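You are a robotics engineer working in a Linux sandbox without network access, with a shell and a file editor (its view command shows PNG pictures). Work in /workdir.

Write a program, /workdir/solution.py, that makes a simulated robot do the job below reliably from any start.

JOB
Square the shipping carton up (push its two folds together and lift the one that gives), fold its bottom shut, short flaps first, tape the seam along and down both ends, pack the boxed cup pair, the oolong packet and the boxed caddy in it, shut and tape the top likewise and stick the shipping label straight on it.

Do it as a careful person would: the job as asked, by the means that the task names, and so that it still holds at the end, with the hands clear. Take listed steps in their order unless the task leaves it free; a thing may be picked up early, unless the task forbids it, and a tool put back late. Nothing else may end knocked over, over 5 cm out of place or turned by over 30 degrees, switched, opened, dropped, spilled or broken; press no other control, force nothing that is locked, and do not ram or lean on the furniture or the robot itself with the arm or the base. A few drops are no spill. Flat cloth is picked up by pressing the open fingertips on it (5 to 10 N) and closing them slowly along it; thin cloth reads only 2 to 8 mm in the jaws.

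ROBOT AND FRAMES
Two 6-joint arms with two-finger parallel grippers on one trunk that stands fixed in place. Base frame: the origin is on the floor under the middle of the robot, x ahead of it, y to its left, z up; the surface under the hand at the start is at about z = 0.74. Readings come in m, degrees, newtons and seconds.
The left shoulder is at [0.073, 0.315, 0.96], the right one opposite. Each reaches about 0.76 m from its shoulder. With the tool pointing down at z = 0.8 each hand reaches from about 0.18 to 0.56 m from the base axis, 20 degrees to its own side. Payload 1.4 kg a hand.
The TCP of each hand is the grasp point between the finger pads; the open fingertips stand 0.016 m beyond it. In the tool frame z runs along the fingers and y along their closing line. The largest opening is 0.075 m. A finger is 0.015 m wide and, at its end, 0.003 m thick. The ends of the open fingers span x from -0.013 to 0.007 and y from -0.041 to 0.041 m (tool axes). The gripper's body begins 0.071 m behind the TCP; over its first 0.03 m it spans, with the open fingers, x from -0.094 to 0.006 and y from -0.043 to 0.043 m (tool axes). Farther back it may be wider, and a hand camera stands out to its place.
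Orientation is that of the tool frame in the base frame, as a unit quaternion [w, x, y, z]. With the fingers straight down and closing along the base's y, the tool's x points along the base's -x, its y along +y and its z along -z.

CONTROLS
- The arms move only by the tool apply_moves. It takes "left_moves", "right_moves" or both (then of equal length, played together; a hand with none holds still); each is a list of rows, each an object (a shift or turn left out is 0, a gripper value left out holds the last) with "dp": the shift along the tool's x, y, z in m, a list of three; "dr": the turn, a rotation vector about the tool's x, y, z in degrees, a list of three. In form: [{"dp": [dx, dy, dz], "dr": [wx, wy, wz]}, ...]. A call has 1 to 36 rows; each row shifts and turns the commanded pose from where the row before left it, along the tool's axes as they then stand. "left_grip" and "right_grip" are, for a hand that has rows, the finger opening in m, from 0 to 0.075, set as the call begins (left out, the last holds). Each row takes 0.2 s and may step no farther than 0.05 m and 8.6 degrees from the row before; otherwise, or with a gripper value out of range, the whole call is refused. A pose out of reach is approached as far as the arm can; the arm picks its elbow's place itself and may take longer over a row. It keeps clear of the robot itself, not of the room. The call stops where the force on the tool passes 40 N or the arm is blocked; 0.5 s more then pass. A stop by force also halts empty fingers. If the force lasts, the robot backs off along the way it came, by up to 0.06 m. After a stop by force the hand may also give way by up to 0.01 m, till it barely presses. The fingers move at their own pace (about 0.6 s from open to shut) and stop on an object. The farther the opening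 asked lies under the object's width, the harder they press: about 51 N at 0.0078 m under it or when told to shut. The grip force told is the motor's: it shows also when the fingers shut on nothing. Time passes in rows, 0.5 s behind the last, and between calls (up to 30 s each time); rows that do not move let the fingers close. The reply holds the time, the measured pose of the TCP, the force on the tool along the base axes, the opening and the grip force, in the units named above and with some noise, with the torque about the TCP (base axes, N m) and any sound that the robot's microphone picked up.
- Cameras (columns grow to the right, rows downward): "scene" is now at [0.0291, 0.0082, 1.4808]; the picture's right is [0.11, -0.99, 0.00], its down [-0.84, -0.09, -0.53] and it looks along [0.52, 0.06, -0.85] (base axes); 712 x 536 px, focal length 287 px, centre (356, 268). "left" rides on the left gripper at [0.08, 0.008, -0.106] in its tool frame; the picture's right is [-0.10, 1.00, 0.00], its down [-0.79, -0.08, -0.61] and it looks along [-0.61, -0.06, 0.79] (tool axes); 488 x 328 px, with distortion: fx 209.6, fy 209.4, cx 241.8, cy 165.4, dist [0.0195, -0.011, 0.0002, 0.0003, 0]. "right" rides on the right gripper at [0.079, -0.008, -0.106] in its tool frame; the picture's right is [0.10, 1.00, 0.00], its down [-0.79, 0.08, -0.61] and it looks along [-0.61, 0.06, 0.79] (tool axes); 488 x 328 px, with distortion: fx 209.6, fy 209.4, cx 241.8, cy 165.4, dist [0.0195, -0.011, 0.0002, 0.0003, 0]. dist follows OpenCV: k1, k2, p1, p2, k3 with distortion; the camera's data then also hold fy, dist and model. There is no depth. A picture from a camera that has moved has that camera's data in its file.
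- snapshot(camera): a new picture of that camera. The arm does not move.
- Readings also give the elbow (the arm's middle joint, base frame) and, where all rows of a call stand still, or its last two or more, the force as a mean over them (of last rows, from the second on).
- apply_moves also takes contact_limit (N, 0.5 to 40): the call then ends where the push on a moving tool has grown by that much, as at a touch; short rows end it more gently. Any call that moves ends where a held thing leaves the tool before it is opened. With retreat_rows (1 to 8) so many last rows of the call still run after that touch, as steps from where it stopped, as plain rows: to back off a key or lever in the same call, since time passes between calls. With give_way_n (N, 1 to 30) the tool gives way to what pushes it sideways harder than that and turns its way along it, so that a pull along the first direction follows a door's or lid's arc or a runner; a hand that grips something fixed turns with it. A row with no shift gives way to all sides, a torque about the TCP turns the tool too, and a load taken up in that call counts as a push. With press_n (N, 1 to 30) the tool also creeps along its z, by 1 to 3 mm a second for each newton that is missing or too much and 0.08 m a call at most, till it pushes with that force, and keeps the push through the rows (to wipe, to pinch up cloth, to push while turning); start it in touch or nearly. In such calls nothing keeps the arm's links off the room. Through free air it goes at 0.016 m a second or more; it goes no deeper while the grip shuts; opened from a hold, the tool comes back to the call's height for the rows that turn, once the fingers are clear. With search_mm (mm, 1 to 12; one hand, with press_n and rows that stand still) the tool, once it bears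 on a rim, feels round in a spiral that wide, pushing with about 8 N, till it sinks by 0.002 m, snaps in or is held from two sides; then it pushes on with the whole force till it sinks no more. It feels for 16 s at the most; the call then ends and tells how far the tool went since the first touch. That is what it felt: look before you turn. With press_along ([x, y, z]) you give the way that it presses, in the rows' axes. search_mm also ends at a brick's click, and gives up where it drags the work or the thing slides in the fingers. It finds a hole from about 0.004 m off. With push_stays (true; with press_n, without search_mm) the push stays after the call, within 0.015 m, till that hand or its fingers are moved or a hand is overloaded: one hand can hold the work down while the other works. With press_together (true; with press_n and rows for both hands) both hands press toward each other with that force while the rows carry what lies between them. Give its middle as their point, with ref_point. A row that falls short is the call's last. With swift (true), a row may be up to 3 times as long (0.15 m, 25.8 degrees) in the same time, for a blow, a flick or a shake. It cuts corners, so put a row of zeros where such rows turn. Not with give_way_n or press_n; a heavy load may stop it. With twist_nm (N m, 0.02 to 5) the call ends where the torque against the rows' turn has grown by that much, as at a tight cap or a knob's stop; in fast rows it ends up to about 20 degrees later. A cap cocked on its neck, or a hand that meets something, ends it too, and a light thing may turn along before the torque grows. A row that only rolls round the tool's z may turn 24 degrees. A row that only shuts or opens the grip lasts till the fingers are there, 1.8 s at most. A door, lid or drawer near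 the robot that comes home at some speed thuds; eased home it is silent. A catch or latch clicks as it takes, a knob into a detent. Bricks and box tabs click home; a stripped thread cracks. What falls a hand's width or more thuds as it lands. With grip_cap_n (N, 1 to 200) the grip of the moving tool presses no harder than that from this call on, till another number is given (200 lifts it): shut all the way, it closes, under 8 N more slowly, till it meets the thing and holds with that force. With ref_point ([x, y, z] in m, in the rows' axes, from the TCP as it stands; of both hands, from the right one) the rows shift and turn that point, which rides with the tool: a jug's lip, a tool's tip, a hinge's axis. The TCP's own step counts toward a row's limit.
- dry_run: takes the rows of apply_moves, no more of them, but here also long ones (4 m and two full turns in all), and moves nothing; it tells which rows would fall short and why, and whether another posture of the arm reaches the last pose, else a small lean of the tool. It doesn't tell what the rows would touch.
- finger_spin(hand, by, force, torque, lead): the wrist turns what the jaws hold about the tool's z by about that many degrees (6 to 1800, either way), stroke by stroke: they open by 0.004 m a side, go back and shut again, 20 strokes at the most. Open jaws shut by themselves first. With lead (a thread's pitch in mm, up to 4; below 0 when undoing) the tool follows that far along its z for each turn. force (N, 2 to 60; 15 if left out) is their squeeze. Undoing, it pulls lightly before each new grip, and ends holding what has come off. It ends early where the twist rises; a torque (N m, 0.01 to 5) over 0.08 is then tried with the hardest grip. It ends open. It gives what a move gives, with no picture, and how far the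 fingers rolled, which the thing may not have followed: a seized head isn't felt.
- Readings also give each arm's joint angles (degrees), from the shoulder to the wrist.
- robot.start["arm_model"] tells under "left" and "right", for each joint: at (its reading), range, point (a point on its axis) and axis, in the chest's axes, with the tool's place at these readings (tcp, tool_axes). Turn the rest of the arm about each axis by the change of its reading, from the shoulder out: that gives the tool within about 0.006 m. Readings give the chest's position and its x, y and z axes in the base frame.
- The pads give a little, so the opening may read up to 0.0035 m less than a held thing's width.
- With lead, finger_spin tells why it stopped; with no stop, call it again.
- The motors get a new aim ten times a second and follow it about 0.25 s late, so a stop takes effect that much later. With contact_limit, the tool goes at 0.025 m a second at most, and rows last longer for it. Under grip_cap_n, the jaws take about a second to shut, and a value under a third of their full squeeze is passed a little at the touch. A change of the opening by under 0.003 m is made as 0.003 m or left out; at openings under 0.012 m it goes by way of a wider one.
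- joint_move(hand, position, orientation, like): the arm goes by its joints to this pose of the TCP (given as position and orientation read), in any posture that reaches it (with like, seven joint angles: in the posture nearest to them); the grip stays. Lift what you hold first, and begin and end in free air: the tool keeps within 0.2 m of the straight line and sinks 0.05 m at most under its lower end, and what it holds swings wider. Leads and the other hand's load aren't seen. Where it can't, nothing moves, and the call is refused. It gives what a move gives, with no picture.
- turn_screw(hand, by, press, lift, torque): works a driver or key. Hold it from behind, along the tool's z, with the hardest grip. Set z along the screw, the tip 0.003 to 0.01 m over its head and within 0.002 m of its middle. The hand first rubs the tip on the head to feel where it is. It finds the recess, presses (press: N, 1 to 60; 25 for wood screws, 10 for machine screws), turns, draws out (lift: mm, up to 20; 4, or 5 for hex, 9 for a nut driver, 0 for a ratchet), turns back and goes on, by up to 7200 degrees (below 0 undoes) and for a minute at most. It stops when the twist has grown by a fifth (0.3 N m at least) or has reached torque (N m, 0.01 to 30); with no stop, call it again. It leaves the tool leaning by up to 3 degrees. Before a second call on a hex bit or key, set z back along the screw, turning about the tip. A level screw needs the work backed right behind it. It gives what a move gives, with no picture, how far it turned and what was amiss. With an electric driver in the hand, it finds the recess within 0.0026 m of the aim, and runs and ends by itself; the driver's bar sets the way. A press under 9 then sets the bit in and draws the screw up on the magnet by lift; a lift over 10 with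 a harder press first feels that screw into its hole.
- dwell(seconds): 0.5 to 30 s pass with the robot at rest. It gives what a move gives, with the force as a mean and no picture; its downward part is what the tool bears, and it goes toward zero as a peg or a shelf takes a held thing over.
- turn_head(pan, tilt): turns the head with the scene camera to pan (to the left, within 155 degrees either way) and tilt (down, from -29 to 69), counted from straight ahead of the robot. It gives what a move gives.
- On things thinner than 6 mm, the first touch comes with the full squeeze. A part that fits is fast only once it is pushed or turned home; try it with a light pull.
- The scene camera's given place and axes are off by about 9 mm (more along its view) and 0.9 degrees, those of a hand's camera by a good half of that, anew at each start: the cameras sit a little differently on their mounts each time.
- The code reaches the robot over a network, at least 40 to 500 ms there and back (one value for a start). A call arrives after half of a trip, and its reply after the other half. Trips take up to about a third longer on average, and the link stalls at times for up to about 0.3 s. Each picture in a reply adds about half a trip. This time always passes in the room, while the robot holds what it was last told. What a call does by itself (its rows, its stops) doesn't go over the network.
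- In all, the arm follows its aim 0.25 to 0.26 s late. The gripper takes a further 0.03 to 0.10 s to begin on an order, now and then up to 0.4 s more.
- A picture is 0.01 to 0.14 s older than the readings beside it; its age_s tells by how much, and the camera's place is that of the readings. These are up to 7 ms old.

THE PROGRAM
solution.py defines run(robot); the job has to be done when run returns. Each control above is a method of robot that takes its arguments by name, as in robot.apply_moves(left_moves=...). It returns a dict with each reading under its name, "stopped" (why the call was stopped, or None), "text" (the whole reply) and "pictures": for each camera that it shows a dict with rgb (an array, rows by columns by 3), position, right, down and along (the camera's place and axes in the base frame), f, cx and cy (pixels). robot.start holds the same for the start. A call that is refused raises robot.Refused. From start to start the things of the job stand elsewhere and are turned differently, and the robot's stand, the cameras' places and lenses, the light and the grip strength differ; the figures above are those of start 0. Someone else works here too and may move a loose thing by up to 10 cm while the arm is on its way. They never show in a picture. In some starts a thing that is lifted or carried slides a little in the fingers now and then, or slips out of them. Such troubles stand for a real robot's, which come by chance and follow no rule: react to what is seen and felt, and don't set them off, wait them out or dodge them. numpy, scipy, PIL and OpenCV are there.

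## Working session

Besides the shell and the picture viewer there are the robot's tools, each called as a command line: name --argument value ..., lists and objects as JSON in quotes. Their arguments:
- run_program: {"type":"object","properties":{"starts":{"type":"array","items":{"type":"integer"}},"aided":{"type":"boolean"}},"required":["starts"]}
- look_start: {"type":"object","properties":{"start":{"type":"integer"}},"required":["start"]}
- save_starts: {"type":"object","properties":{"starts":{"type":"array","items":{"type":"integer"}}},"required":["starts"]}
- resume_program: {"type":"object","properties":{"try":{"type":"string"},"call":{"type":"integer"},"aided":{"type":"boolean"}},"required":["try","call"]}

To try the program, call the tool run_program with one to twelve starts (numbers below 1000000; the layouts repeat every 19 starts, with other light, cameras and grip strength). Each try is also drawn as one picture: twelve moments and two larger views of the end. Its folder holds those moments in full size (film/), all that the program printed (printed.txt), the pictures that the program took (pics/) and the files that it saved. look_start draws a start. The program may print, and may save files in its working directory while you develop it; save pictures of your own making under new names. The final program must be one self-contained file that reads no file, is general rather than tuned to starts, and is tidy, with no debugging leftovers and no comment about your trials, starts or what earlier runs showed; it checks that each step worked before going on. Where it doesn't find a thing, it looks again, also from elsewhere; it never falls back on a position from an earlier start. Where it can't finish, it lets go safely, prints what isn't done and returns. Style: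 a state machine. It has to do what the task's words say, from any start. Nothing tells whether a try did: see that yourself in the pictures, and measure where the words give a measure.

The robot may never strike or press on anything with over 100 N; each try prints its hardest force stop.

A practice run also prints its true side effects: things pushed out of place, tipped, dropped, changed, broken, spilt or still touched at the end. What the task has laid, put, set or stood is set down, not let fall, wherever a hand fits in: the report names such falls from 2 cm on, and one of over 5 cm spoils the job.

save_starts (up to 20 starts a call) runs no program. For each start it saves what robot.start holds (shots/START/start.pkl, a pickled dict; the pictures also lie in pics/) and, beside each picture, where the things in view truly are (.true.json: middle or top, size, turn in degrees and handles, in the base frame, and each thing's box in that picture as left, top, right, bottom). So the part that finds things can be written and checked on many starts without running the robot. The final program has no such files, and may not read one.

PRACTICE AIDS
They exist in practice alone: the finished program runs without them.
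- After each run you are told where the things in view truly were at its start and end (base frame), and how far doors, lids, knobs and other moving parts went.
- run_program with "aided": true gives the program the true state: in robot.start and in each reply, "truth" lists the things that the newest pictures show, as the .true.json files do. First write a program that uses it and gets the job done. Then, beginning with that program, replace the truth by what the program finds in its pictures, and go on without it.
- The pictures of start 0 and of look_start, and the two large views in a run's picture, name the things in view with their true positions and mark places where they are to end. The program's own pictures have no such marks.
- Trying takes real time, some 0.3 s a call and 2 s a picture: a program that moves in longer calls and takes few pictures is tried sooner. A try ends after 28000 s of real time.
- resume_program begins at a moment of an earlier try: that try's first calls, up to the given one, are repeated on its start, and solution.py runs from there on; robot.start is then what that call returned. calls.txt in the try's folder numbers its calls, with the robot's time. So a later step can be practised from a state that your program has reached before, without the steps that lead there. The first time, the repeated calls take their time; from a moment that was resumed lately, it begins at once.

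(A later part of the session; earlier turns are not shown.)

```bash
cd /workdir; sed -n 261,500p src/p9*; cat src/x_dev.py
```

```text
        arc = vec(*[pose_at(b)[0] for b in bends])
        for _ in range(14):
            aim = max(aim, min(bend + 14, end + 6))
            push = force * vec(-side * cos(bend + 8), 0, -sin(bend + 8))
            arms.go({hand: pose_at(aim), other: arms[other].aim}, step=.006, rows=2,
                    push={hand: axes @ push, other: axes @ (-1.1 * push[0], 0, -14)})
            place = arms[hand].pose[0] - (arms[other].pose[0] - anchor) * (.5, .5, 0)
            bend = bends[np.linalg.norm(((place - arc) @ axes)[:, ::2], axis=1).argmin()]
            if bend >= end:
                return
            force = np.clip(force + np.clip((aim - bend - 3) / 4, -1.5, 2), 4, 15)

    # ---- taping

    def taping(self, site):
        deck, dots = self.deck(site), Gun(BASE).dots()
        for left, places in ((holding_down(0), ((.1145, TAIL, 54), (.128, -.002, 52), (.105, .0175, 48), (.16, .05, 20))),
                             (bridging(0), ((-.15, TAIL, 0), (-.015, .0175, 5)))):
            for place in places:
                gun = on(deck, roller(*place))
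                yield Gun(gun)
                yield {'left': on(deck, left), 'right': on(gun, TAPING_GRIP)}
                yield placed(gun, dots)
        yield {'left': on(deck, bridging(.075))}
        arm, carton = self.arms['right'], Room(self.carton.at(carton_pose(site, self.turns)).boxes())
        for lift in (0, .055):
            yield carton.gap(np.vstack(arm.ball_groups(arm.ik(raised(on(self.gun_rest, TAPING_GRIP), lift))[0], .05))) / .02

    def tape_bottom(self):
        self.tape_seam()
        return 'pack'

    def tape_top(self):
        self.tape_seam()
        return 'label'

    def tape_seam(self):
        """Tape up the right end, along the seam and down the left end, while the left hand holds the flaps shut."""
        arms, drift = self.arms, np.zeros(3)
        self.stage_gun()
        self.prepare(self.taping, (50, 40, 60, 30))
        self.take('right', 'tape gun', TAPING_GRIP)

        def gun_at(*place):
            return on(on(self.deck(), shifted(roller(*place), -drift)), self.held['right'][1])

        def run(way):
            """Wherever the roller does not press, its aim is moved against the way that it has drifted."""
            for y, z, lean, along, down, step in way:
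                free = vec(1, not along, not down)
                drift[:] *= free
                if not arms.move('right', gun_at(y, z, lean), step=step, rows=3, push=deck[1] @ (0, along, -down)):
                    raise Setback('the tape gun was stopped')
                off = on(inverse(deck), self.in_hand('right').pose)[0] - (0, y, z)
                drift[:] = np.clip(drift + .6 * free * off, -.012, .012)

        self.travel({'right': gun_at(-.15, -.04, 3)})
        self.approach('carton', lambda: {'left': on(self.deck(), bridging(.075))}, {'left': .07})
        for z, width, force in ((.032, .07, 3), (.018, .05, 9), (.006, .035, 15)):
            arms.move('left', on(self.deck(), bridging(z)), step=.007, grip=width, push=-force * UPWARD)
        self.bend_flaps(90, 90, 90, 90)
        self.see('carton', self.views('right'))
        self.check_hold('right', 'left')
        arms['right'].point, deck = inverse(self.held['right'][1])[0], self.deck()
        arms.move('right', gun_at(-.135, TAIL, 0))
        arms.settle('right')
        run(TAPE_ON)
        arms.move('left', shifted(arms['left'].aim, deck[1] @ (0, .02, .025)), push=np.zeros(3))
        arms.move('left', (arms['left'].aim[0] + deck[1] @ (.05, 0, 0), on(deck, holding_down(0))[1]), on(deck, holding_down(.03)),
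                  step=.025, grip=0)
        arms.settle('left')
        arms.move('left', on(deck, holding_down(.006)), step=.008)
        arms.move('left', rows=3, push=-13 * UPWARD)
        run(TAPE_OFF)
        for lean in (45, 37, 30, 24):
            arms.heard.clear()
            arms.move('right', gun_at(*TAPE_OFF[-1][:2], lean), turn=3, push=deck[1] @ (0, -3, 0))
            if 'snap' in arms.heard:
                break
        arms.move('right', gun_at(.15, -.04, lean), gun_at(.16, .05, 20), step=.01, push=np.zeros(3))
        arms.move('left', on(deck, holding_down(.05)), push=np.zeros(3))
        self.park('left')
        self.put('right', self.held['right'][0].pose)
        self.check_tape()

    def check_tape(self):
        """Look for tape along the seam and on both ends, if need be from a second side."""
        views = []
        for elevation, azimuth in ((35, 100), (22, 70)):
            views += self.watch(self.deck()[0], elevation, azimuth)
            if not self.see('carton', views):
                raise Setback('the flaps are not shut')
            deck = self.deck()
            marks = {'the seam': tape_marks(views, raised(deck, LID), np.arange(-.09, .1, .01))}
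            for h, s in SIDE.items():
                marks[f'the {h} end'] = tape_marks(views, on(deck, (vec(0, s * END, 0), Rx(-90 * s))), s * np.arange(.004, .03, .003))
            bare = [name for name, rows in marks.items() if rows.sum() < .8 * len(rows)]
            if not bare and min(map(len, marks.values())) > 3:
                break
        if bare:
            raise Setback('tape is missing on ' + ' and '.join(bare))
        self.carton.taped += 1

    # ---- packing

    def slot(self, name, site):
        """The pose of the hand that sets a good down in the carton."""
        y, z, azimuth, tilt, aside = PACKING[name]
        return on(site, (vec(0, y + aside, TABLE + 2 * Carton.BOARD + z + GOODS[name][1][2] + .005), pointing(azimuth, tilt)))

    def packing(self, site):
        yield from ({'left': raised(self.slot(name, site), .12)} for name in GOODS)
        for name in GOODS:
            yield self.carton.at(carton_pose(site, 3))
            yield {'left': raised(self.slot(name, site), .005)}

    def pack(self):
        while self.turns < 3:
            self.roll(*((self.gripping, (0, 10, -10)) if self.turns == 1 else (self.packing, (-10, 0, -20, -30))))
        for name in GOODS:
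            if name not in self.packed:
                self.prepare(self.packing, (-10, 0, -20, -30))
                self.pack_good(name)
        return 'fold_top'

    def pack_good(self, name):
        arms = self.arms

        def best_grip():
            return self.plan.grip('left', name, [(0, grip) for grip in packing_grips(name, self.bench.things[name])])

        if best_grip()[1] < .4:
            self.move_aside(name, self.plan.judge(self.packing(self.site), self.bench.room('carton', *GOODS))[1])
        grip = best_grip()[0]
        self.take('left', name, grip)

        def place():
            return on(self.slot(name, self.site), inverse(grip))

        def tool(lift):
            return raised(on(place(), self.held['left'][1]), lift)

        clear = MIDDLE[3] + Carton.WALL + Carton.FLAP + .015 - (place()[0][2] - GOODS[name][1][2] / 2)
        top = arms['left'].nearest(lambda tilt, _: on(tool(clear), (np.zeros(3), Ry(tilt))), (2, 0), need=3)
        self.travel({'left': top})
        self.check_hold('left')
        self.see('carton', self.views('left'))
        arms.move('left', tool(.035))
        arms.settle('left')
        pose = tool(.005)
        arms.move('left', pose, step=.005)
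        self.let_go('left', place())
        arms.move('left', grip=min(.075, arms['left'].width + .012), rows=3)
        arms.move('left', raised(pose, .1), top)
        if not self.inside(name, self.eyes.look('left')):
            raise Mishap(f'the {name} is not in the carton')

    def inside(self, name, view):
        """Whether a view shows a good in its place in the carton; it then counts as packed."""
        good = self.bench.things[name]
        coloured, visible = overlap(good, view, [self.carton.near_side(view)])
        if coloured > .45 and visible > .1:
            self.packed[name], self.bench.things[name] = good, None
        return name in self.packed

    # ---- the label

    def labelling(self, site):
        deck = self.deck(site)
        yield {'right': on(deck, laying(35, z=.03))}
        yield {'right': on(deck, laying(4, -.06, .03)), 'left': on(deck, rubbing(.03, .04))}
        yield {'left': on(deck, rubbing(-.04, 0))}
        yield Room(Gun(self.gun_home).boxes()).gap(placed(site, FOOTPRINT + (0, 0, .78, 0))) / .03

    def label(self):
        self.prepare(self.labelling, (5, -3, 13, 21))
        self.stick_label(self.peel_label())
        label = Thing('label', 'white', on(self.deck(), frame(LABEL_X, 0, 90, LID)), [LABEL])
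        views = self.watch(self.deck()[0], 50)
        self.see('carton', views)
        label = fit(label, views, label.on_table(15, 8))
        if label.match < .5 or abs(wrap(label.yaw - self.carton.yaw, 90)) > 5:
            print('not done: the label is not seen to lie straight on the carton')
        return 'tidy'

    def peel_label(self):
        """Pinch the label's free end and draw it off the feeder."""
        arms, label = self.arms, label_on(self.bench.things['label feeder'])

        def pinch(x, z):
            return on(label.pose, tips((x - .052, 0, z), pinching(0, 25)))

        self.travel({'right': pinch(-.025, .008)}, {'right': .024})
        arms.settle('right')
        arms.move('right', pinch(.014, 0), step=.005)
        arms.settle('right')
        arms.move('right', grip=0, rows=5, grip_cap_n=15)
        for x, z, step in ((.004, .015, .004), (-.02, .04, .006), (-.08, .07, .01)):
            arms.move('right', pinch(x, z), step=step)
        if overlap(label.at(shifted(label.pose, .02 * label.pose[1][:, 0])), self.eyes.look())[0] > .45:
            raise Setback('the label has stayed on the feeder')
        return placed(on(inverse(pinch(.014, 0)), label.pose), label.dots()) + (0, 0, 0, .02)

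    def stick_label(self, load):
        """Lay the label down from its free end, hold it with the left hand while the right lets go, and press it on."""
        arms = self.arms
        arms['right'].load = load
        self.travel({'right': on(self.deck(), laying(35, z=.03))})
        self.see('carton', self.views('right'))
        deck, arms['right'].load = self.deck(), None
        arms.move('right', on(deck, laying(35, z=.03)))
        arms.settle('right')
        arms.move('right', *[on(deck, laying(angle)) for angle in (35, 28, 20, 12, 4)], step=.005)
        self.travel({'left': on(deck, rubbing(.03, .035))}, {'left': .03})
        arms.settle('left')
        arms.move('left', on(deck, rubbing(.03, .002)), step=.008)
        arms.move('left', on(deck, rubbing(.03, 0)), rows=3, push=-6 * UPWARD)
        arms.move('right', on(deck, laying(4, z=.005)), rows=3, grip=.014)
        arms.move('right', on(deck, laying(4, -.02, .004)), step=.004)
        arms.move('right', on(deck, laying(4, -.06, .03)))
        for y in (.01, -.015, -.04):
            arms.move('left', raised(arms['left'].aim, .012), on(deck, rubbing(y, .012)), push=np.zeros(3))
            arms.move('left', on(deck, rubbing(y, 0)), rows=4, hold=2, push=-6 * UPWARD)
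        arms.move('left', on(deck, rubbing(0, .06)), push=np.zeros(3))

    def tidy(self):
        self.look_round()
        self.move_gun(self.gun_home)
        self.park()
        return 'done'


def run(robot):
    Job(robot).run()

# ======== development harness
import pickle, io, base64, zlib, traceback, sys, os, time as _time
np.set_printoptions(precision=3, suppress=True, linewidth=200)
G_ = globals()
class Pk(pickle.Pickler):
    def persistent_id(s, o):
        if isinstance(o, type) and G_.get(o.__name__) is o and o.__module__ == Job.__module__: return o.__name__
        if isinstance(o, Spy): return 'SPY'
class Up(pickle.Unpickler):
    def persistent_load(s, n): return G_.get(n)
def dumps(o): f = io.BytesIO(); Pk(f, 4).dump(o); return zlib.compress(f.getvalue())
def loads(b): return Up(io.BytesIO(zlib.decompress(b))).load()
def log(*a): print('%d t%.0f' % (SPY.n, SPY.time), *a, file=LOG, flush=True)
def mm(v): return '[' + ' '.join('%.0f' % (x * 1000) for x in v) + ']'
def ii(v): return '[' + ' '.join('%.0f' % x for x in v) + ']'
def where():
    return '/'.join('%s:%d' % (f.name, f.lineno) if k == 0 else f.name for k, f in enumerate([f for f in traceback.extract_stack()[::-1] if f.lineno < DEV_LINE and f.filename == where.__code__.co_filename and f.name not in
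        ('go', 'move', 'play', 'stay', 'send', 'run', 'travel', 'park', 'settle', '<module>')][:2]))
DEV_LINE = Pk.persistent_id.__code__.co_firstlineno - 8
class Spy:
    def __init__(s, robot, n):
        s.r, s.n, s.time, s.truth, s.start, s.Refused, s.gauge, s.last = robot, n, robot.start['time'], {}, robot.start, robot.Refused, BASE, robot.start
    def __getattr__(s, name):
        def call(**k):
            s.n += 1; r = getattr(s.r, name)(**k); s.time = r.get('time', s.time)
            if name != 'snapshot': s.last = r
            for t in r.get('truth') or []: s.truth[t['name']] = t
            for l in r['text'].split('\n'):
                if l.strip() and not l.startswith(('time', 'left_', 'right_', 'chest', 'head pan', 'left joints allow', 'right joints allow', 'pictures', 'taken', 'stops so')): log('  >>', where(), l)
            return r
        return call
def true_point(p): return SPY.gauge[0] + SPY.gauge[1] @ vec(*p)
CN = ['shipping carton' + n for n in (' left wall', ' right wall', ' back wall', '')] + ['shipping carton %s %s flap' % (a, b) for b in ('bottom', 'top') for a in ('left', 'right', 'back', 'front')]
def pairs(t, T):
    """my points and the true ones"""
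    if t.name == 'carton': return [(on(t.pose, F)[0], T[n]['centre']) for (F, _), n in zip(t.panels()[:4], CN) if n in T]
    if t.name == 'tape gun':
        g = T.get('red tape gun')
        return [(on(t.pose, (vec(-.1415, .0505, 0), EYE))[0], g['centre']), (on(t.pose, (vec(-.235, .0335, 0), EYE))[0], g['handles'][0])] if g else []
    return [(t.pose[0], T[t.name]['centre'])] if t.name in T else []
def compare(t):
    T = SPY.truth; P = pairs(t, T); o = '%s at %s %.0f' % (t.name, mm(t.pose[0]), t.yaw); g = heading(SPY.gauge[1][:, 0])
    if t.name == 'carton': o += ' ' + ii(t.shape)
    if not P: return o
    o += ' | err ' + (' '.join(mm(a - true_point(b)) for a, b in P) if t.name == 'tape gun' else mm(np.mean([a - true_point(b) for a, b in P], 0)))
    if t.name == 'carton':
        ax = [T[n]['axis'] for n in CN[6:8] + CN[10:] if n in T]
        if ax: o += ' yaw %.1f' % wrap(t.yaw + 90 - heading(ax[0]) - g, 180)
        th = [T[n]['now'] if k < 2 else 180 - T[n]['now'] for k, n in enumerate(CN[:3]) if n in T]
        o += ' true [%s %s]' % ('%.0f' % th[0] if th else '?', ' '.join('%.0f' % T[n]['now'] if n in T else '?' for n in CN[4:]))
        if CN[3] in T: o += ' tilt %s' % T[CN[3]]['tilt']
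    else:
        x = T['red tape gun' if t.name == 'tape gun' else t.name]; o += ' yaw %.0f tilt %s' % (wrap(t.yaw - x['yaw'] - g, 90), x['tilt'])
    return o
_look, _fit, _send = Eyes.look, fit, Arms.send
def look_(s, name='scene'):
    v = _look(s, name); v.call = SPY.n; return v
Eyes.look = look_
def light(v):
    w = copy.copy(v); w.rgb = None; w.tints = {}; w.hidden = np.packbits(v.hidden); return w
def keep(tag, *o):
    open('fit_%04d_%s.z' % (SPY.n, tag), 'wb').write(dumps((o, dict(SPY.truth), SPY.gauge)))
def fit(thing, views, spread, others=(), reach=.02):
    out = _fit(thing, views, spread, others, reach)
    if sys._getframe(1).f_locals.get('self') is JOB:
        keep(thing.name.split()[-1], thing, [light(v) for v in views], spread, others, reach); SPY.fit = 'm%.2f n%d' % (out.match, out.seen)
        if thing.name == 'label': log('label', SPY.fit, mm(on(inverse(JOB.deck()), out.pose)[0]), '%.1f' % wrap(out.yaw - JOB.carton.yaw, 90), SPY.truth.get('shipping label'))
    return out
def send_(s, rows, options):
    ok = _send(s, rows, options)
    if VERBOSE:
        log('    ', where(), ' '.join('%s%s e%s %s F%s w%.0f' % (h[0], mm(s[h].pose[0]), mm(s[h].pose[0] - s[h].aim[0]), ii(rotvec(s[h].pose[1] @ s[h].aim[1].T)), ii(SPY.last[h + '_ft_force']), s[h].width * 1000)
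            for h in rows if len(rows[h]) == 0 or np.abs(rows[h][0][0] - rows[h][-1][0]).max() > 1e-6 or s[h].push.any()))
    w = where()
    if any(x in w for x in PEEK):
        SPY.truth.clear(); SPY.snapshot(camera='scene'); log('      peek', w, compare(JOB.carton), *[compare(JOB.in_hand(h)) for h in JOB.held])
    return ok
Arms.send = send_
_share, _overlap = tape_marks, overlap
def tape_marks(views, F, rows):
    r = _share(views, F, rows); log('tape', ''.join('.#'[int(x)] for x in r)); open('fit_%04d_tape.z' % SPY.n, 'wb').write(dumps(((JOB.carton, [light(v) for v in views], JOB.deck(), 0, 0), dict(SPY.truth), SPY.gauge))); return r
def overlap(thing, view, others=()):
    r = _overlap(thing, view, others)
    if sys._getframe(1).f_locals.get('self') is JOB: log('overlap', thing.name, '%.2f %.2f' % r)
    return r
class Stop(Exception): pass
class Dev(Job):
    def views(s, *h): SPY.truth.clear(); return super().views(*h)
    def see(s, name, views, *a, **k):
        before = s.bench.things[name].pose[0]; ok = super().see(name, views, *a, **k); t = s.bench.things[name]
        if name == 'carton' or len(views) > 1 or not ok or np.linalg.norm(t.pose[0] - before) > .004: log('see' if ok else 'MISS', where(), SPY.fit, 'moved', mm(t.pose[0] - before), compare(t))
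        return ok
    def find(s, name): super().find(name); log('found', compare(s.bench.things[name]))
    def check_hold(s, hand, *c):
        g = s.held[hand][1]; super().check_hold(hand, *c); d = on(inverse(g), s.held[hand][1]); log('hold', where(), SPY.fit, 'w%.0f' % (s.arms[hand].width * 1000), mm(d[0]), ii(rotvec(d[1])), compare(s.in_hand(hand)))
    def survey(s):
        t0 = _time.time(); n = super().survey(); P = [p for t in s.bench.things.values() if t.name != 'label feeder' for p in pairs(t, SPY.truth)]
        if P:
            a, b = (np.array(x) for x in zip(*P)); u, v = a - a.mean(0), b - b.mean(0); R = Rz(math.degrees(math.atan2((v[:, 0] * u[:, 1] - v[:, 1] * u[:, 0]).sum(), (u[:, :2] * v[:, :2]).sum())))
            SPY.gauge = (a.mean(0) - R @ b.mean(0)) * (1, 1, 0), R
        log('gauge', mm(true_point((.4, 0, 0)) - (.4, 0, 0)), '%.1f' % heading(SPY.gauge[1][:, 0]), 'offsets', *[np.round(s.arms[h].offset, 1) for h in HANDS], 'rest', mm(s.gun_rest[0]), round(heading(s.gun_rest[1][:, 0])))
        for t in s.bench.things.values(): log('  ', compare(t), 'm%.2f' % t.match)
        return n
    def look_round(s):
        if not s.held:
            s.park(); open('ck_%04d.z' % SPY.n, 'wb').write(dumps((s.__dict__, SPY.gauge))); log('CHECK', s.state, s.turns, where())
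            if STOP and eval(STOP, G_, {'s': s}): raise Stop
        super().look_round()
    def prepare(s, needs, yaws):
        super().prepare(needs, yaws); log('READY', needs.__name__, mm(s.site[0]), round(s.carton.yaw), 'ease %.1f' % s.plan.judge(needs(s.site), s.bench.room('carton', *GOODS))[0])
    def slide(s, site): log('slide to', mm(site[0]), round(heading(site[1][:, 0]))); super().slide(site)
    def back_off(s):
        log('SETBACK', s.state, sys.exc_info()[1])
        if sum(s.setbacks.values()) > MAX_SETBACKS: raise Stop
        super().back_off()
VERBOSE, PEEK, STOP, MAX_SETBACKS, SAVED, FIRST = 1, (), None, 99, None, 0
def run(robot):
    global SPY, LOG, JOB
    SPY, LOG = Spy(robot, FIRST), open('log.txt', 'w')
    if SAVED:
        JOB = Dev.__new__(Dev); JOB.__dict__, SPY.gauge = loads(base64.b64decode(SAVED)); JOB.setbacks.clear(); G_.get('after_load', lambda s: 0)(JOB)
    else: JOB = Dev(SPY)
    try: JOB.run()
    except Stop: pass
    except Exception: log(traceback.format_exc()); print(traceback.format_exc()[-300:])
    log('END')
```

```bash
cd /workdir; cat mock2.py why.py ck.py; sed -n 1,110p src/p3*
```

```text
exec(open('/workdir/lay.py').read().split("if __name__")[0])
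import traceback
class Mock:
    class Refused(Exception): pass
    def __init__(s,start):
        s.start=pickle.load(open(f'/workdir/shots/{start}/start.pkl','rb')); s.r={k:v for k,v in s.start.items() if k not in('pictures','arm_model')}
        s.cmd={h:Chain(h).fk(np.delete(s.start[h+'_joint angles'],2)) for h in HANDS}; s.calls=0; s.pics=0; s.r['text']=''; s.r['stopped']=None; s.said=set()
    def apply_moves(s,**k):
        s.calls+=1; n=set(); J=s.job
        for h in HANDS:
            rows=k.get(h+'_moves')
            if h+'_grip' in k: assert rows and 0<=k[h+'_grip']<=.075; s.r[h+'_width']=k[h+'_grip'] if k[h+'_grip'] or 'grip_cap_n' not in k else .03
            if not rows: continue
            n.add(len(rows)); assert 0<len(rows)<=36; a=J.arms[h]
            for r in rows:
                assert np.linalg.norm(r['dp'])<=.05 and np.linalg.norm(r['dr'])<=8.6
                s.cmd[h]=on(s.cmd[h],(np.array(r['dp']),rotmat(r['dr'])))
            q=a.ik(a.aim)[0]; s.r[h+'_joint angles']=list(np.insert(q-a.error(q),2,0))
        assert len(n)==1; s.r['time']+=.2*n.pop()+.8
        return dict(s.r)
    def dwell(s,seconds): s.r['time']+=seconds; s.calls+=1; return dict(s.r)
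def mock_bench(k):
    T=layout(k); B=Bench.__new__(Bench); L=vec(*T['shipping label']['centre']) if 'shipping label' in T else {0:vec(.63,-.34,.815),3:vec(.58,-.24,.815)}[k]
    B.things={}
    g=T.get('red tape gun',dict(centre=[L[0]-.2,L[1]+.05,.769],yaw=0)); B.things['tape gun']=Gun(on(frame(*g['centre'][:2],g['yaw'],.769),frame(.1415,-.0505,0)))
    for n,(tint,size) in GOODS.items():
        size=vec(*size); B.things[n]=Thing(n,tint,frame(*T[n]['centre'][:2],T[n]['yaw'],TABLE+size[2]/2),[cuboid(-size/2,size/2)])
    c=T.get('shipping carton',dict(centre=[.32,-.03,.74],yaw=-90)); psi=c['yaw']+90; p=vec(*c['centre'])+Rz(psi)@vec(0,-.07,0)
    B.things['carton']=Carton((vec(p[0],p[1],.746),Rz(psi)@Ry(-90)))
    F=frame(L[0],L[1],0,.815); B.things['label feeder']=Thing('label feeder','dark',F,[FEEDER])
    B.fixed=[box(F,(.11,-2,-1),(.3,2,1)),box((vec(L[0]-.02,L[1],TABLE),Ry(18)),(-.003,.2,0),(.05,.66,.31)),box((vec(L[0]-.02,L[1],TABLE),Ry(18)),(-.003,.8,0),(.05,1.3,.31))]
    B.inside=np.minimum(np.minimum(GRID[...,0]-L[0]+.38,GRID[...,1]-L[1]+.1),L[0]-GRID[...,0])
    cl=(B.inside<0)&(abs(GRID[...,1])>.5)|((GRID[...,1]>L[1]+.82)&(GRID[...,0]<L[0]-.1)&(B.inside>.03))
    B.free=ndimage.distance_transform_edt(~cl)*CELL
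    return B
V=int(os.environ.get('V',0))
class MJ(Job):
    def views(s,*h): s.arms.robot.pics+=1+len(h); return []
    def see(s,*a): return True
    def check_hold(s,*a): s.views(*a)
    def back_off(s): print([f.name+':%d'%f.lineno for f in traceback.extract_tb(sys.exc_info()[2])][1:])
    def check_tape(s): s.watch(s.deck()[0],35,100); s.carton.taped+=1
    def inside(s,name,view): s.packed[name],s.bench.things[name]=s.bench.things[name],None; return True
    def survey(s):
        s.bench=s.B; s.plan=Planner(s.eyes,s.bench); s.gun_home,s.gun_rest=s.bench.things['tape gun'].pose,s.plan.gun_rest(); s.say('rest',s.gun_rest[0],round(heading(s.gun_rest[1][:,0]))); return 'square'
    def say(s,*a):
        if V: print('  ',s.state,*a)
    def prepare(s,needs,yaws):
        t=time.time(); super().prepare(needs,yaws); e=s.plan.judge(needs(s.site),s.bench.room('carton',*GOODS))[0]
        s.log.append('%s(%.2f,%.2f,%d)%.1f'%(needs.__name__[:4],*s.site[0][:2],round(s.carton.yaw),e)); s.say(s.log[-1],round(time.time()-t,1))
    def slide(s,site): s.log.append('>'); super().slide(site)
    def move_aside(s,name,f): s.log.append('['+name[-4:]+']'); super().move_aside(name,f); s.say(name,s.bench.things[name].pose[0])
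Eyes.look=lambda s,*a:None
def overlap(*a): return 0,0
def fit(t,*a): t.match=1; return t
_play=Arms.play
def play(s,paths,*a,**k):
    J=s.robot.job
    if J.bench:
        room=J.bench.room('carton'); name=[f.name for f in traceback.extract_stack() if f.name not in('go','move','play','stay','settle','<module>','run','travel','park')][-1]
        for i in range(0,len(next(iter(paths.values()))),2):
            B={h:s[h].balls(s[h].ik(paths[h][i] if h in paths else s[h].aim)[0]) for h in HANDS}
            for h in paths:
                for what,g in(('room',room.gap(B[h])),('body',BODY.gap(B[h][5:])),('arm',ball_gap(B[h],B[OTHER[h]])),('joint',s[h].ik(paths[h][i])[1]/1000)):
                    key=(J.state,name,h[0],what)
                    if g<0 and not(name in('take','put','pack_good') and what=='room' and g>-.018): J.hits[key]=min(J.hits.get(key,0),round(g*1000))
    return _play(s,paths,*a,**k)
Arms.play=play
if __name__=='__main__':
    for st in map(int,sys.argv[1:]):
        t=time.time(); m=Mock(st); J=m.job=MJ(m); J.B=mock_bench(st); J.log=[]; J.hits={}; J.TRIES=1
        try: J.run()
        except Exception: traceback.print_exc()
        print(st,' '.join(J.log),'| calls',m.calls,'pics',m.pics,'sim',round(m.r['time']),'cpu',round(time.time()-t)); print('    ',' '.join('%s:%d'%('/'.join(k),v) for k,v in J.hits.items()))
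exec(open('mock2.py').read().rsplit("if __name__",1)[0])
_r=Arms.route
def route(s,hand,goal,room,other,**k):
    w=_r(s,hand,goal,room,other,**k)
    if w is None:
        a=s[hand]; room=room+[TABLE_TOP]
        for q in (a.ik(a.aim)[0],goal):
            B=a.balls(q); print(hand,q.round(),a.fk(q)[0],'room',round(room.gap(B),3),int(np.argmin([room.gap(b[None]) for b in B])),'body',round(BODY.gap(B[5:]),3),5+int(np.argmin([BODY.gap(b[None]) for b in B[5:]])),'arm',round(ball_gap(B,other),3),len(B))
    return w
Arms.route=route
for st in map(int,sys.argv[1:]):
    m=Mock(st); J=m.job=MJ(m); J.B=mock_bench(st); J.log=[]; J.hits={}; J.TRIES=1; J.run(); print(J.log,J.gun_rest[0],heading(J.gun_rest[1][:,0]),J.gun_home[0])
exec(open('/workdir/load.py').read())
__name__='__main__'
exec(compile(open('/workdir/src/x_dev.py').read(),'x_dev','exec'))
def rundir(r): return sorted(glob.glob('/workdir/runs/'+r+'*'))[0]
def ck(r,n):
    J=Dev.__new__(Dev); J.__dict__,g=loads(open(rundir(r)+'/ck_%04d.z'%n,'rb').read()); return J
def fitfile(r,n,tag='carton'):
    d=rundir(r); (thing,views,spread,others,reach),T,g=loads(open(glob.glob(d+'/fit_%04d_%s.z'%(n,tag))[0],'rb').read())
    for v in views:
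        v.rgb=picture(d,v.call,v.name); v.hidden=np.unpackbits(v.hidden)[:v.rgb.shape[0]*v.rgb.shape[1]].reshape(v.rgb.shape[:2])>0
    return thing,views,spread,others,reach,T,g
def picture(d,call,name):
    L=[l.split() for l in open(d+'/calls.txt')]; P=sorted(glob.glob(d+'/pics/*.png'),key=lambda f:int(os.path.basename(f).split('_')[0]))
    S=[int(l[0]) for l in L if l[3]=='snapshot']; f=P[len(P)-len(S)+S.index(call)]; assert name in f,(f,name)
    return cv2.imread(f)[:,:,::-1].copy()
def explain(J,needs):
    room=J.bench.room('carton',*GOODS)
    for nd in needs:
        if isinstance(nd,dict):
            o=''
            for h,p in nd.items():
                q,m=J.arms[h].ik(p); B=np.vstack(J.arms[h].ball_groups(q,.03)); G=[room.gap(b[None]) for b in B]; o+=' %s joint %.0f room %.0f ball %d at %s body %.0f;'%(h,m,min(G)*1000,np.argmin(G),mm(B[np.argmin(G),:3]),BODY.gap(B[5:])*1000)
            print(o)
        elif isinstance(nd,np.ndarray): print(' balls',round(room.gap(nd)*1000))
        elif not isinstance(nd,Thing): print(' num %.2f'%nd)
def topmap(B,sc=2):
    im=np.dstack([np.where(B.inside>0,255,120)]*3).astype(np.uint8); im[B.free==0]=(0,0,160); im=cv2.resize(im,None,fx=sc,fy=sc,interpolation=0)
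    for b in B.room().boxes[1:]:
        c=((corners(b)[:,:2]-MAP_CORNER)/CELL+.5)[:,::-1]*sc; cv2.polylines(im,[cv2.convexHull(c.astype(np.int32))],True,(0,150,0),1)
    return im[::-1,::-1][30*sc:-50*sc,50*sc:-60*sc].copy()

# ---------------------------------------------------------------- cameras and calibration


def camera_pose(picture):
    u, _, vt = np.linalg.svd(np.column_stack([picture['right'], picture['down'], picture['along']]))
    return vec(*picture['position']), u @ vt


def looking(eye, target, roll=0, lift=18):
    """The pose of a hand's camera that has the target so many degrees from its axis, away from the fingers."""
    d = unit(target - eye)
    right = unit(np.cross((0, 0, 1), d))
    return eye, np.column_stack([right, np.cross(d, right), d]) @ Rz(roll) @ Rx(-lift)


class View:
    """A picture with the pose and lens of its camera."""

    def __init__(self, name, picture, pose, white):
        self.name, self.rgb, self.pose, self.white = name, picture['rgb'], pose, white
        self.focal, self.centre = vec(picture['f'], picture.get('fy', picture['f'])), vec(picture['cx'], picture['cy'])
        self.k1, self.k2 = picture.get('dist', (0, 0))[:2]
        self.hidden, self.tints = None, {}

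    def stretch(self, x):
        r2 = np.minimum((x * x).sum(-1, keepdims=True), 3)
        return 1 + r2 * (self.k1 + self.k2 * r2)

    def depth(self, points):
        return (points - self.pose[0]) @ self.pose[1][:, 2]

    def pixels(self, points):
        c = (points - self.pose[0]) @ self.pose[1]
        x = c[..., :2] / np.maximum(c[..., 2:], .01)
        return x * self.stretch(x) * self.focal + self.centre

    def plane(self, pixels):
        """Where the rays of pixels pass the plane 1 m before the camera, in its axes."""
        x = (pixels - self.centre) / self.focal
        x = x / self.stretch(x / self.stretch(x))
        return np.concatenate([x, np.ones_like(x[..., :1])], -1)

    def at_height(self, pixels, z):
        d = self.plane(pixels) @ self.pose[1].T
        return self.pose[0] + d * (z - self.pose[0][2]) / d[..., 2:]

    def cover(self, solids):
        """The pixels that convex solids, given by their corners, cover."""
        mask = np.zeros(self.rgb.shape[:2], np.uint8)
        for corners in solids:
            corners = corners[self.depth(corners) > .015]
            if len(corners) > 2:
                hull = cv2.convexHull(np.round(np.clip(self.pixels(corners), -3000, 3000) * 8).astype(np.int32))
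                cv2.fillConvexPoly(mask, hull, 1, shift=3)
        return mask > 0

    def sample(self, image, pixels):
        grid = pixels.reshape(len(pixels), -1, 2).astype(np.float32)
        return cv2.remap(image, grid, None, cv2.INTER_LINEAR, borderMode=cv2.BORDER_REPLICATE).reshape(
            pixels.shape[:-1] + image.shape[2:])


def near_zone(focus):
    """Obstacles that fence in the space in which an arm can move before the table is mapped."""
    return Room([box(BASE, (-1, -1, 0), (1, 1, .865))]) + [box(frame(0, 0, heading(focus) + a), (far, -1, 0), (1, 1, 1.04))
                                                           for a, far in ((-45, .6), (-15, .5), (10, .5), (45, .7))]


def calibration_poses(arm, mount, focus, count):
    """Safe and much different postures in which the hand's camera sees the focus, as a tour."""
    rng, found, fence = np.random.default_rng(1), [], near_zone(focus)
    for _ in range(6000):
        eye = rng.uniform((.15, -.25, .9), (.45, .4, 1.25)) * (1, arm.side, 1)
        pose = on(looking(eye, focus + rng.normal(0, .05, 3), rng.uniform(-140, 140), 14), inverse(mount))
        q, margin = arm.ik(pose)
        if margin > 10 and q[1] > -45 and 35 < q[4] < 145:
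            spheres = arm.balls(q)
            if min(fence.gap(spheres), BODY.gap(spheres[5:]) - .02, (spheres[:, 1] * arm.side).min() + .12) > .015:
                found.append(q)
    found, chosen = np.array(found), [REST]
    for _ in range(count):
        spread = np.linalg.norm((found[:, None] - chosen) * (2, 1.5, 1.5, 1, 1, .7), axis=2).min(1)
        chosen.append(found[spread.argmax()])
    tour = [chosen.pop(0)]
    while chosen:
        tour.append(chosen.pop(min(range(len(chosen)), key=lambda i: abs(chosen[i] - tour[-1]).max())))
    return [arm.fk(q) for q in tour[1:]]


def features(view):
    """Rays and descriptors of the marked points in a picture."""
    grey = cv2.resize(cv2.cvtColor(view.rgb, cv2.COLOR_RGB2GRAY), None, fx=2, fy=2, interpolation=cv2.INTER_CUBIC)
    keys, marks = cv2.SIFT_create(3000, contrastThreshold=.02).detectAndCompute(grey, 255 - 255 * cv2.resize(
        view.hidden.astype(np.uint8), grey.shape[::-1], interpolation=cv2.INTER_NEAREST))
    return view.plane((cv2.KeyPoint_convert(keys) + .25) / 2 - .5), np.sqrt(marks / marks.sum(1, keepdims=True))


def matches(a, b, seen_a, seen_b):
    """Pairs of features that show the same point in two views."""
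    likeness = seen_a[1] @ seen_b[1].T
    i, j = np.arange(len(likeness)), likeness.argmax(1)
    best, mutual = likeness[i, j], likeness.argmax(0)[j] == i
    likeness[i, j] = 0
    keep = mutual & (1 - best < .64 * (1 - likeness.max(1)))
    i, j = i[keep], j[keep]
    ra, rb, base = seen_a[0][i] @ a.pose[1].T, seen_b[0][j] @ b.pose[1].T, b.pose[0] - a.pose[0]
    normal = np.cross(ra, rb)
    size = np.linalg.norm(normal, axis=1) + 1e-9
    far = [(np.cross(base, r) * normal).sum(1) / size ** 2 for r in (ra, rb)]
```

```bash
cd /workdir; ls runs | tail -20; for r in runs/067*; do echo $r; grep -h 'slide to\|READY\|see look_round' $r/log.txt | grep -v 'gun\|oolong\|caddy\|pair' | sed 's/  */ /g; s/see look_round:[0-9]*\/[a-z_]* //; s/| err.*//; s/moved//' | cut -c1-110; done
```

```text
061_start13
061_start4
061_start7
061_start8
062_start4
063_start17
063_start2
064_start2
065_start1
065_start17
065_start4
065_start8
066_start1
067_start1
067_start17
067_start4
067_start8
068_start17
069_start17
070_start17
runs/067_start1
82 t189 m1.00 n189  [-0 -0 0] carton at [433 -70 746] 14 [2 0 0 0 0 0 0 0 0] 
103 t214 READY squaring [433 -70 0] 14 ease 1.2
136 t266 m0.95 n150  [-1 -0 0] carton at [408 13 813] 11 [83 0 2 -6 3 2 0 -1 3] 
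136 t266 READY gripping [408 13 0] 11 ease 1.3
162 t308 slide to [420 10 0] 10
177 t333 m0.92 n147  [-0 -3 1] carton at [420 7 812] 9 [104 2 2 -4 3 1 0 1 -4] 
177 t333 READY gripping [420 7 0] 9 ease 1.2
197 t367 m0.94 n130  [-0 -1 0] carton at [420 11 860] 3 [89 2 1 1 -2 1 2 -1 0] 
197 t367 READY folding [420 11 0] 3 ease 1.3
251 t461 m0.85 n179  [0 -0 0] carton at [438 9 860] -7 [92 86 87 54 51 1 3 -2 1] 
251 t461 slide to [465 -110 0] 50
268 t488 m0.90 n149  [3 -3 0] carton at [468 -113 860] 46 [92 84 84 53 53 1 -1 -4 1] 
268 t488 slide to [465 -110 0] 50
282 t512 m0.91 n149  [3 -1 0] carton at [468 -111 860] 50 [90 82 81 52 53 0 -1 -8 1] 
282 t512 READY taping [468 -111 0] 50 ease 1.1
360 t647 m0.93 n167  [0 -0 0] carton at [470 -109 860] 49 [91 83 85 93 89 -0 -11 3 -1] 
360 t647 slide to [465 -110 0] 0
377 t674 m0.86 n190  [-3 4 0] carton at [462 -106 860] -0 [91 83 85 93 89 0 -1 3 -1] 
377 t674 READY gripping [462 -106 0] 0 ease 1.3
397 t710 m0.94 n173  [0 -0 0] carton at [470 -108 814] -1 [91 83 85 93 89 5 0 5 -5] 
397 t710 READY gripping [470 -108 0] -1 ease 1.3
438 t780 m1.00 n159  [-1 -1 0] carton at [393 89 790] -13 [90 83 85 93 89 1 2 3 -1] 
438 t780 READY packing [393 89 0] -13 ease 1.0
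463 t820 m0.99 n165  [-1 -2 0] carton at [393 89 790] -13 [90 83 85 93 89 1 2 4 -1] 
463 t820 READY packing [393 89 0] -13 ease 1.0
479 t854 m1.00 n154  [-0 -1 0] carton at [393 88 790] -13 [90 83 85 93 89 1 2 3 -1] 
479 t854 READY packing [393 88 0] -13 ease 1.0
511 t902 m0.99 n164  [-13 -26 0] carton at [380 62 790] -15 [90 83 85 93 89 2 2 3 -1] 
512 t902 READY packing [380 62 0] -15 ease 1.0
558 t966 m1.00 n162  [-1 -1 0] carton at [379 60 790] -16 [90 83 85 93 89 2 1 5 -1] 
558 t966 READY packing [379 60 0] -16 ease 1.0
584 t1011 m1.00 n164  [0 1 0] carton at [379 60 790] -16 [90 83 85 93 89 2 2 5 -1] 
584 t1011 slide to [405 70 0] 0
599 t1033 m0.98 n157  [-1 -2 0] carton at [404 68 790] 1 [90 83 85 93 89 2 1 5 -1] 
599 t1033 READY folding [404 68 0] 1 ease 1.3
runs/067_start17
79 t176 m0.99 n198  [0 -0 0] carton at [378 8 746] 0 [2 0 0 0 0 0 0 0 0]
115 t226 m0.99 n198  [0 0 0] carton at [378 8 746] 0 [2 0 0 0 0 0 0 0 0]
115 t226 slide to [345 85 0] 0
131 t252 m0.99 n200  [6 -9 0] carton at [351 76 746] -1 [2 0 0 0 0 0 0 0 0] 
131 t252 READY squaring [351 76 0] -1 ease 1.0
161 t292 m0.53 n199  [-0 -0 0] carton at [350 75 746] 0 [2 0 0 0 0 0 0 0 0] 
161 t292 READY squaring [350 75 0] 0 ease 1.0
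176 t312 m0.99 n203  [0 -0 0] carton at [351 44 746] 0 [2 0 0 0 0 0 0 0 0] 
176 t312 slide to [345 85 0] 0
191 t338 m0.99 n200  [4 -8 0] carton at [349 77 746] -2 [2 0 0 0 0 0 0 0 0] 
212 t364 READY squaring [349 77 0] -2 ease 0.9
runs/067_start4
82 t211 m0.91 n160  [-0 -0 0] carton at [481 40 746] 14 [2 0 0 0 0 0 0 0 0] 
124 t279 slide to [510 40 0] 0
140 t313 m0.88 n162  [-7 -4 0] carton at [503 36 746] 0 [2 0 0 0 0 0 0 0 0] 
140 t313 READY squaring [503 36 0] 0 ease 1.0
173 t376 m0.89 n128  [-1 -5 0] carton at [509 103 814] 4 [92 0 5 -4 -1 2 3 0 1] 
173 t376 READY gripping [509 103 0] 4 ease 1.2
193 t421 m0.87 n126  [-2 -4 0] carton at [449 52 860] -1 [89 0 2 2 -3 2 2 -2 2] 
193 t421 READY folding [449 52 0] -1 ease 1.3
244 t526 m0.99 n152  [-0 -0 0] carton at [452 55 860] -11 [90 81 82 54 55 1 1 -5 2] 
244 t526 slide to [465 10 0] 60
262 t560 m0.93 n127  [-1 -5 0] carton at [464 5 860] 58 [90 81 82 51 55 2 -1 -5 2] 
262 t560 slide to [465 10 0] 60
276 t589 m0.93 n126  [-1 1 0] carton at [464 11 860] 61 [89 78 80 51 53 2 -1 -8 2] 
276 t589 READY taping [464 11 0] 61 ease 1.0
354 t745 m0.85 n138  [-1 -0 0] carton at [464 12 860] 61 [90 89 85 89 87 2 -7 1 1] 
354 t745 slide to [495 10 0] 10
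371 t776 m0.81 n167  [0 3 0] carton at [495 13 860] 10 [89 89 85 89 87 2 -1 -1 1] 
371 t776 READY gripping [495 13 0] 10 ease 1.3
391 t820 m0.94 n135  [-1 0 0] carton at [500 10 814] 10 [90 89 85 89 87 0 0 -1 -2] 
412 t852 READY gripping [500 10 0] 10 ease 1.1
454 t932 m1.00 n140  [-2 -2 0] carton at [454 129 790] -11 [89 89 85 89 87 1 2 -1 2] 
454 t932 slide to [450 145 0] -10
468 t958 m1.00 n137  [-5 -1 0] carton at [445 144 790] -10 [90 89 85 89 87 2 8 -0 2] 
468 t958 READY packing [445 144 0] -10 ease 1.0
493 t1003 m0.98 n142  [-2 -3 0] carton at [444 144 790] -10 [89 89 85 89 87 1 3 0 1] 
493 t1003 READY packing [444 144 0] -10 ease 1.0
519 t1056 m0.98 n142  [-2 -3 0] carton at [444 144 790] -10 [89 89 85 89 87 1 3 0 1] 
519 t1056 READY packing [444 144 0] -10 ease 1.0
565 t1140 m0.99 n140  [-1 -0 0] carton at [444 144 790] -10 [89 89 85 89 87 1 2 1 1] 
565 t1140 slide to [450 85 0] 0
580 t1167 m0.98 n144  [-4 -0 0] carton at [446 85 790] -1 [90 89 85 89 87 1 12 -1 2] 
580 t1167 READY folding [446 85 0] -1 ease 1.3
631 t1273 m0.98 n175  [-0 -0 0] carton at [443 83 790] 0 [90 89 85 89 87 82 82 51 50] 
631 t1273 slide to [495 -110 0] 50
648 t1307 m0.98 n153  [-1 2 0] carton at [494 -108 790] 47 [90 89 85 89 87 81 80 51 50] 
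648 t1307 slide to [495 -110 0] 50
662 t1336 m0.99 n153  [-1 1 0] carton at [494 -109 790] 47 [90 89 85 89 87 79 78 50 50] 
662 t1336 slide to [495 -110 0] 50
676 t1366 m0.97 n156  [-0 1 0] carton at [495 -109 790] 47 [91 89 85 89 87 78 77 50 50] 
676 t1366 slide to [495 -110 0] 50
690 t1395 m0.97 n156  [0 0 0] carton at [495 -110 790] 47 [91 89 85 89 87 78 77 50 50] 
690 t1395 READY taping [495 -110 0] 47 ease -0.3
runs/067_start8
81 t194 m0.99 n187  [-0 0 0] carton at [359 38 746] 25 [2 0 0 0 0 0 0 0 0]
145 t276 slide to [360 115 0] 8
161 t303 m0.98 n219  [2 -17 0] carton at [362 98 746] 8 [2 0 0 0 0 0 0 0 0] 
161 t303 slide to [360 115 0] 8
176 t329 m0.99 n212  [3 -13 0] carton at [363 102 746] 6 [2 0 0 0 0 0 0 0 0] 
197 t354 READY squaring [363 102 0] 6 ease 0.4
231 t414 m0.87 n150  [0 -5 0] carton at [350 174 813] 5 [88 1 3 -2 -0 2 0 1 -1] 
231 t414 READY gripping [350 174 0] 5 ease 1.3
251 t455 m0.99 n169  [-1 -3 0] carton at [360 51 860] 2 [84 -1 2 -0 -2 2 2 -1 1] 
251 t455 READY folding [360 51 0] 2 ease 1.3
302 t554 m0.85 n203  [0 -0 0] carton at [377 44 860] -10 [90 84 82 52 54 2 -0 -2 1] 
302 t554 slide to [420 -65 0] 50
320 t584 m1.00 n152  [1 -0 0] carton at [421 -65 860] 50 [90 81 80 52 53 1 -1 -4 0] 
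320 t584 READY taping [421 -65 0] 50 ease 1.0
395 t725 m1.00 n158  [1 -0 0] carton at [422 -65 860] 51 [91 90 90 86 85 -0 -7 1 -1] 
395 t725 slide to [360 100 0] 0
412 t754 m0.89 n205  [2 -1 0] carton at [362 99 860] -0 [90 90 90 86 85 0 1 -4 -0] 
412 t754 READY gripping [362 99 0] 0 ease 1.3
433 t798 m1.00 n168  [0 -1 -0] carton at [362 117 813] 0 [89 90 90 86 85 1 -1 -1 -3] 
433 t798 slide to [390 160 0] 10
447 t822 m0.98 n164  [0 -2 -0] carton at [390 158 813] 10 [89 90 90 86 85 1 -1 -1 -6] 
447 t822 READY gripping [390 158 0] 10 ease 1.3
489 t894 m0.94 n167  [-1 -1 0] carton at [377 146 790] -14 [90 90 90 86 85 1 1 2 -0] 
489 t894 READY packing [377 146 0] -14 ease 1.0
514 t935 m0.95 n166  [-1 -3 0] carton at [377 146 790] -14 [90 90 90 86 85 1 1 2 -0] 
514 t935 READY packing [377 146 0] -14 ease 1.0
539 t976 m0.95 n166  [-0 -1 0] carton at [377 146 790] -14 [90 90 90 86 85 0 2 2 -0] 
539 t976 READY packing [377 146 0] -14 ease 1.0
565 t1018 m0.95 n166  [-0 -0 0] carton at [377 146 790] -14 [90 90 90 86 85 0 2 2 -0] 
565 t1018 slide to [375 130 0] 8
580 t1043 m0.90 n168  [-2 -4 0] carton at [373 126 790] 8 [91 90 90 86 85 -1 4 -1 0] 
580 t1043 READY folding [373 126 0] 8 ease 1.3
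631 t1141 m0.99 n211  [-0 -0 0] carton at [376 130 790] 11 [90 90 90 86 85 80 81 53 51] 
631 t1141 slide to [405 -50 0] 50
648 t1171 m0.99 n199  [-1 -2 0] carton at [404 -52 790] 48 [90 90 90 86 85 78 78 52 50] 
648 t1171 READY taping [404 -52 0] 48 ease 1.2
683 t1220 m0.99 n196  [0 -0 0] carton at [404 -52 790] 48 [90 90 90 86 85 76 76 51 50] 
683 t1220 READY taping [404 -52 0] 48 ease 1.2
760 t1355 m0.98 n208  [0 0 0] carton at [405 -52 790] 48 [90 90 90 86 85 90 84 83 86] 
760 t1355 slide to [405 -20 0] 5
776 t1380 m0.92 n203  [0 -0 0] carton at [405 -20 790] 6 [90 90 90 86 85 90 84 83 86] 
776 t1380 READY labelling [405 -20 0] 6 ease 1.3
813 t1455 m0.92 n204  [1 0 0] carton at [404 -20 790] 6 [90 90 90 86 85 90 84 83 86] 
```

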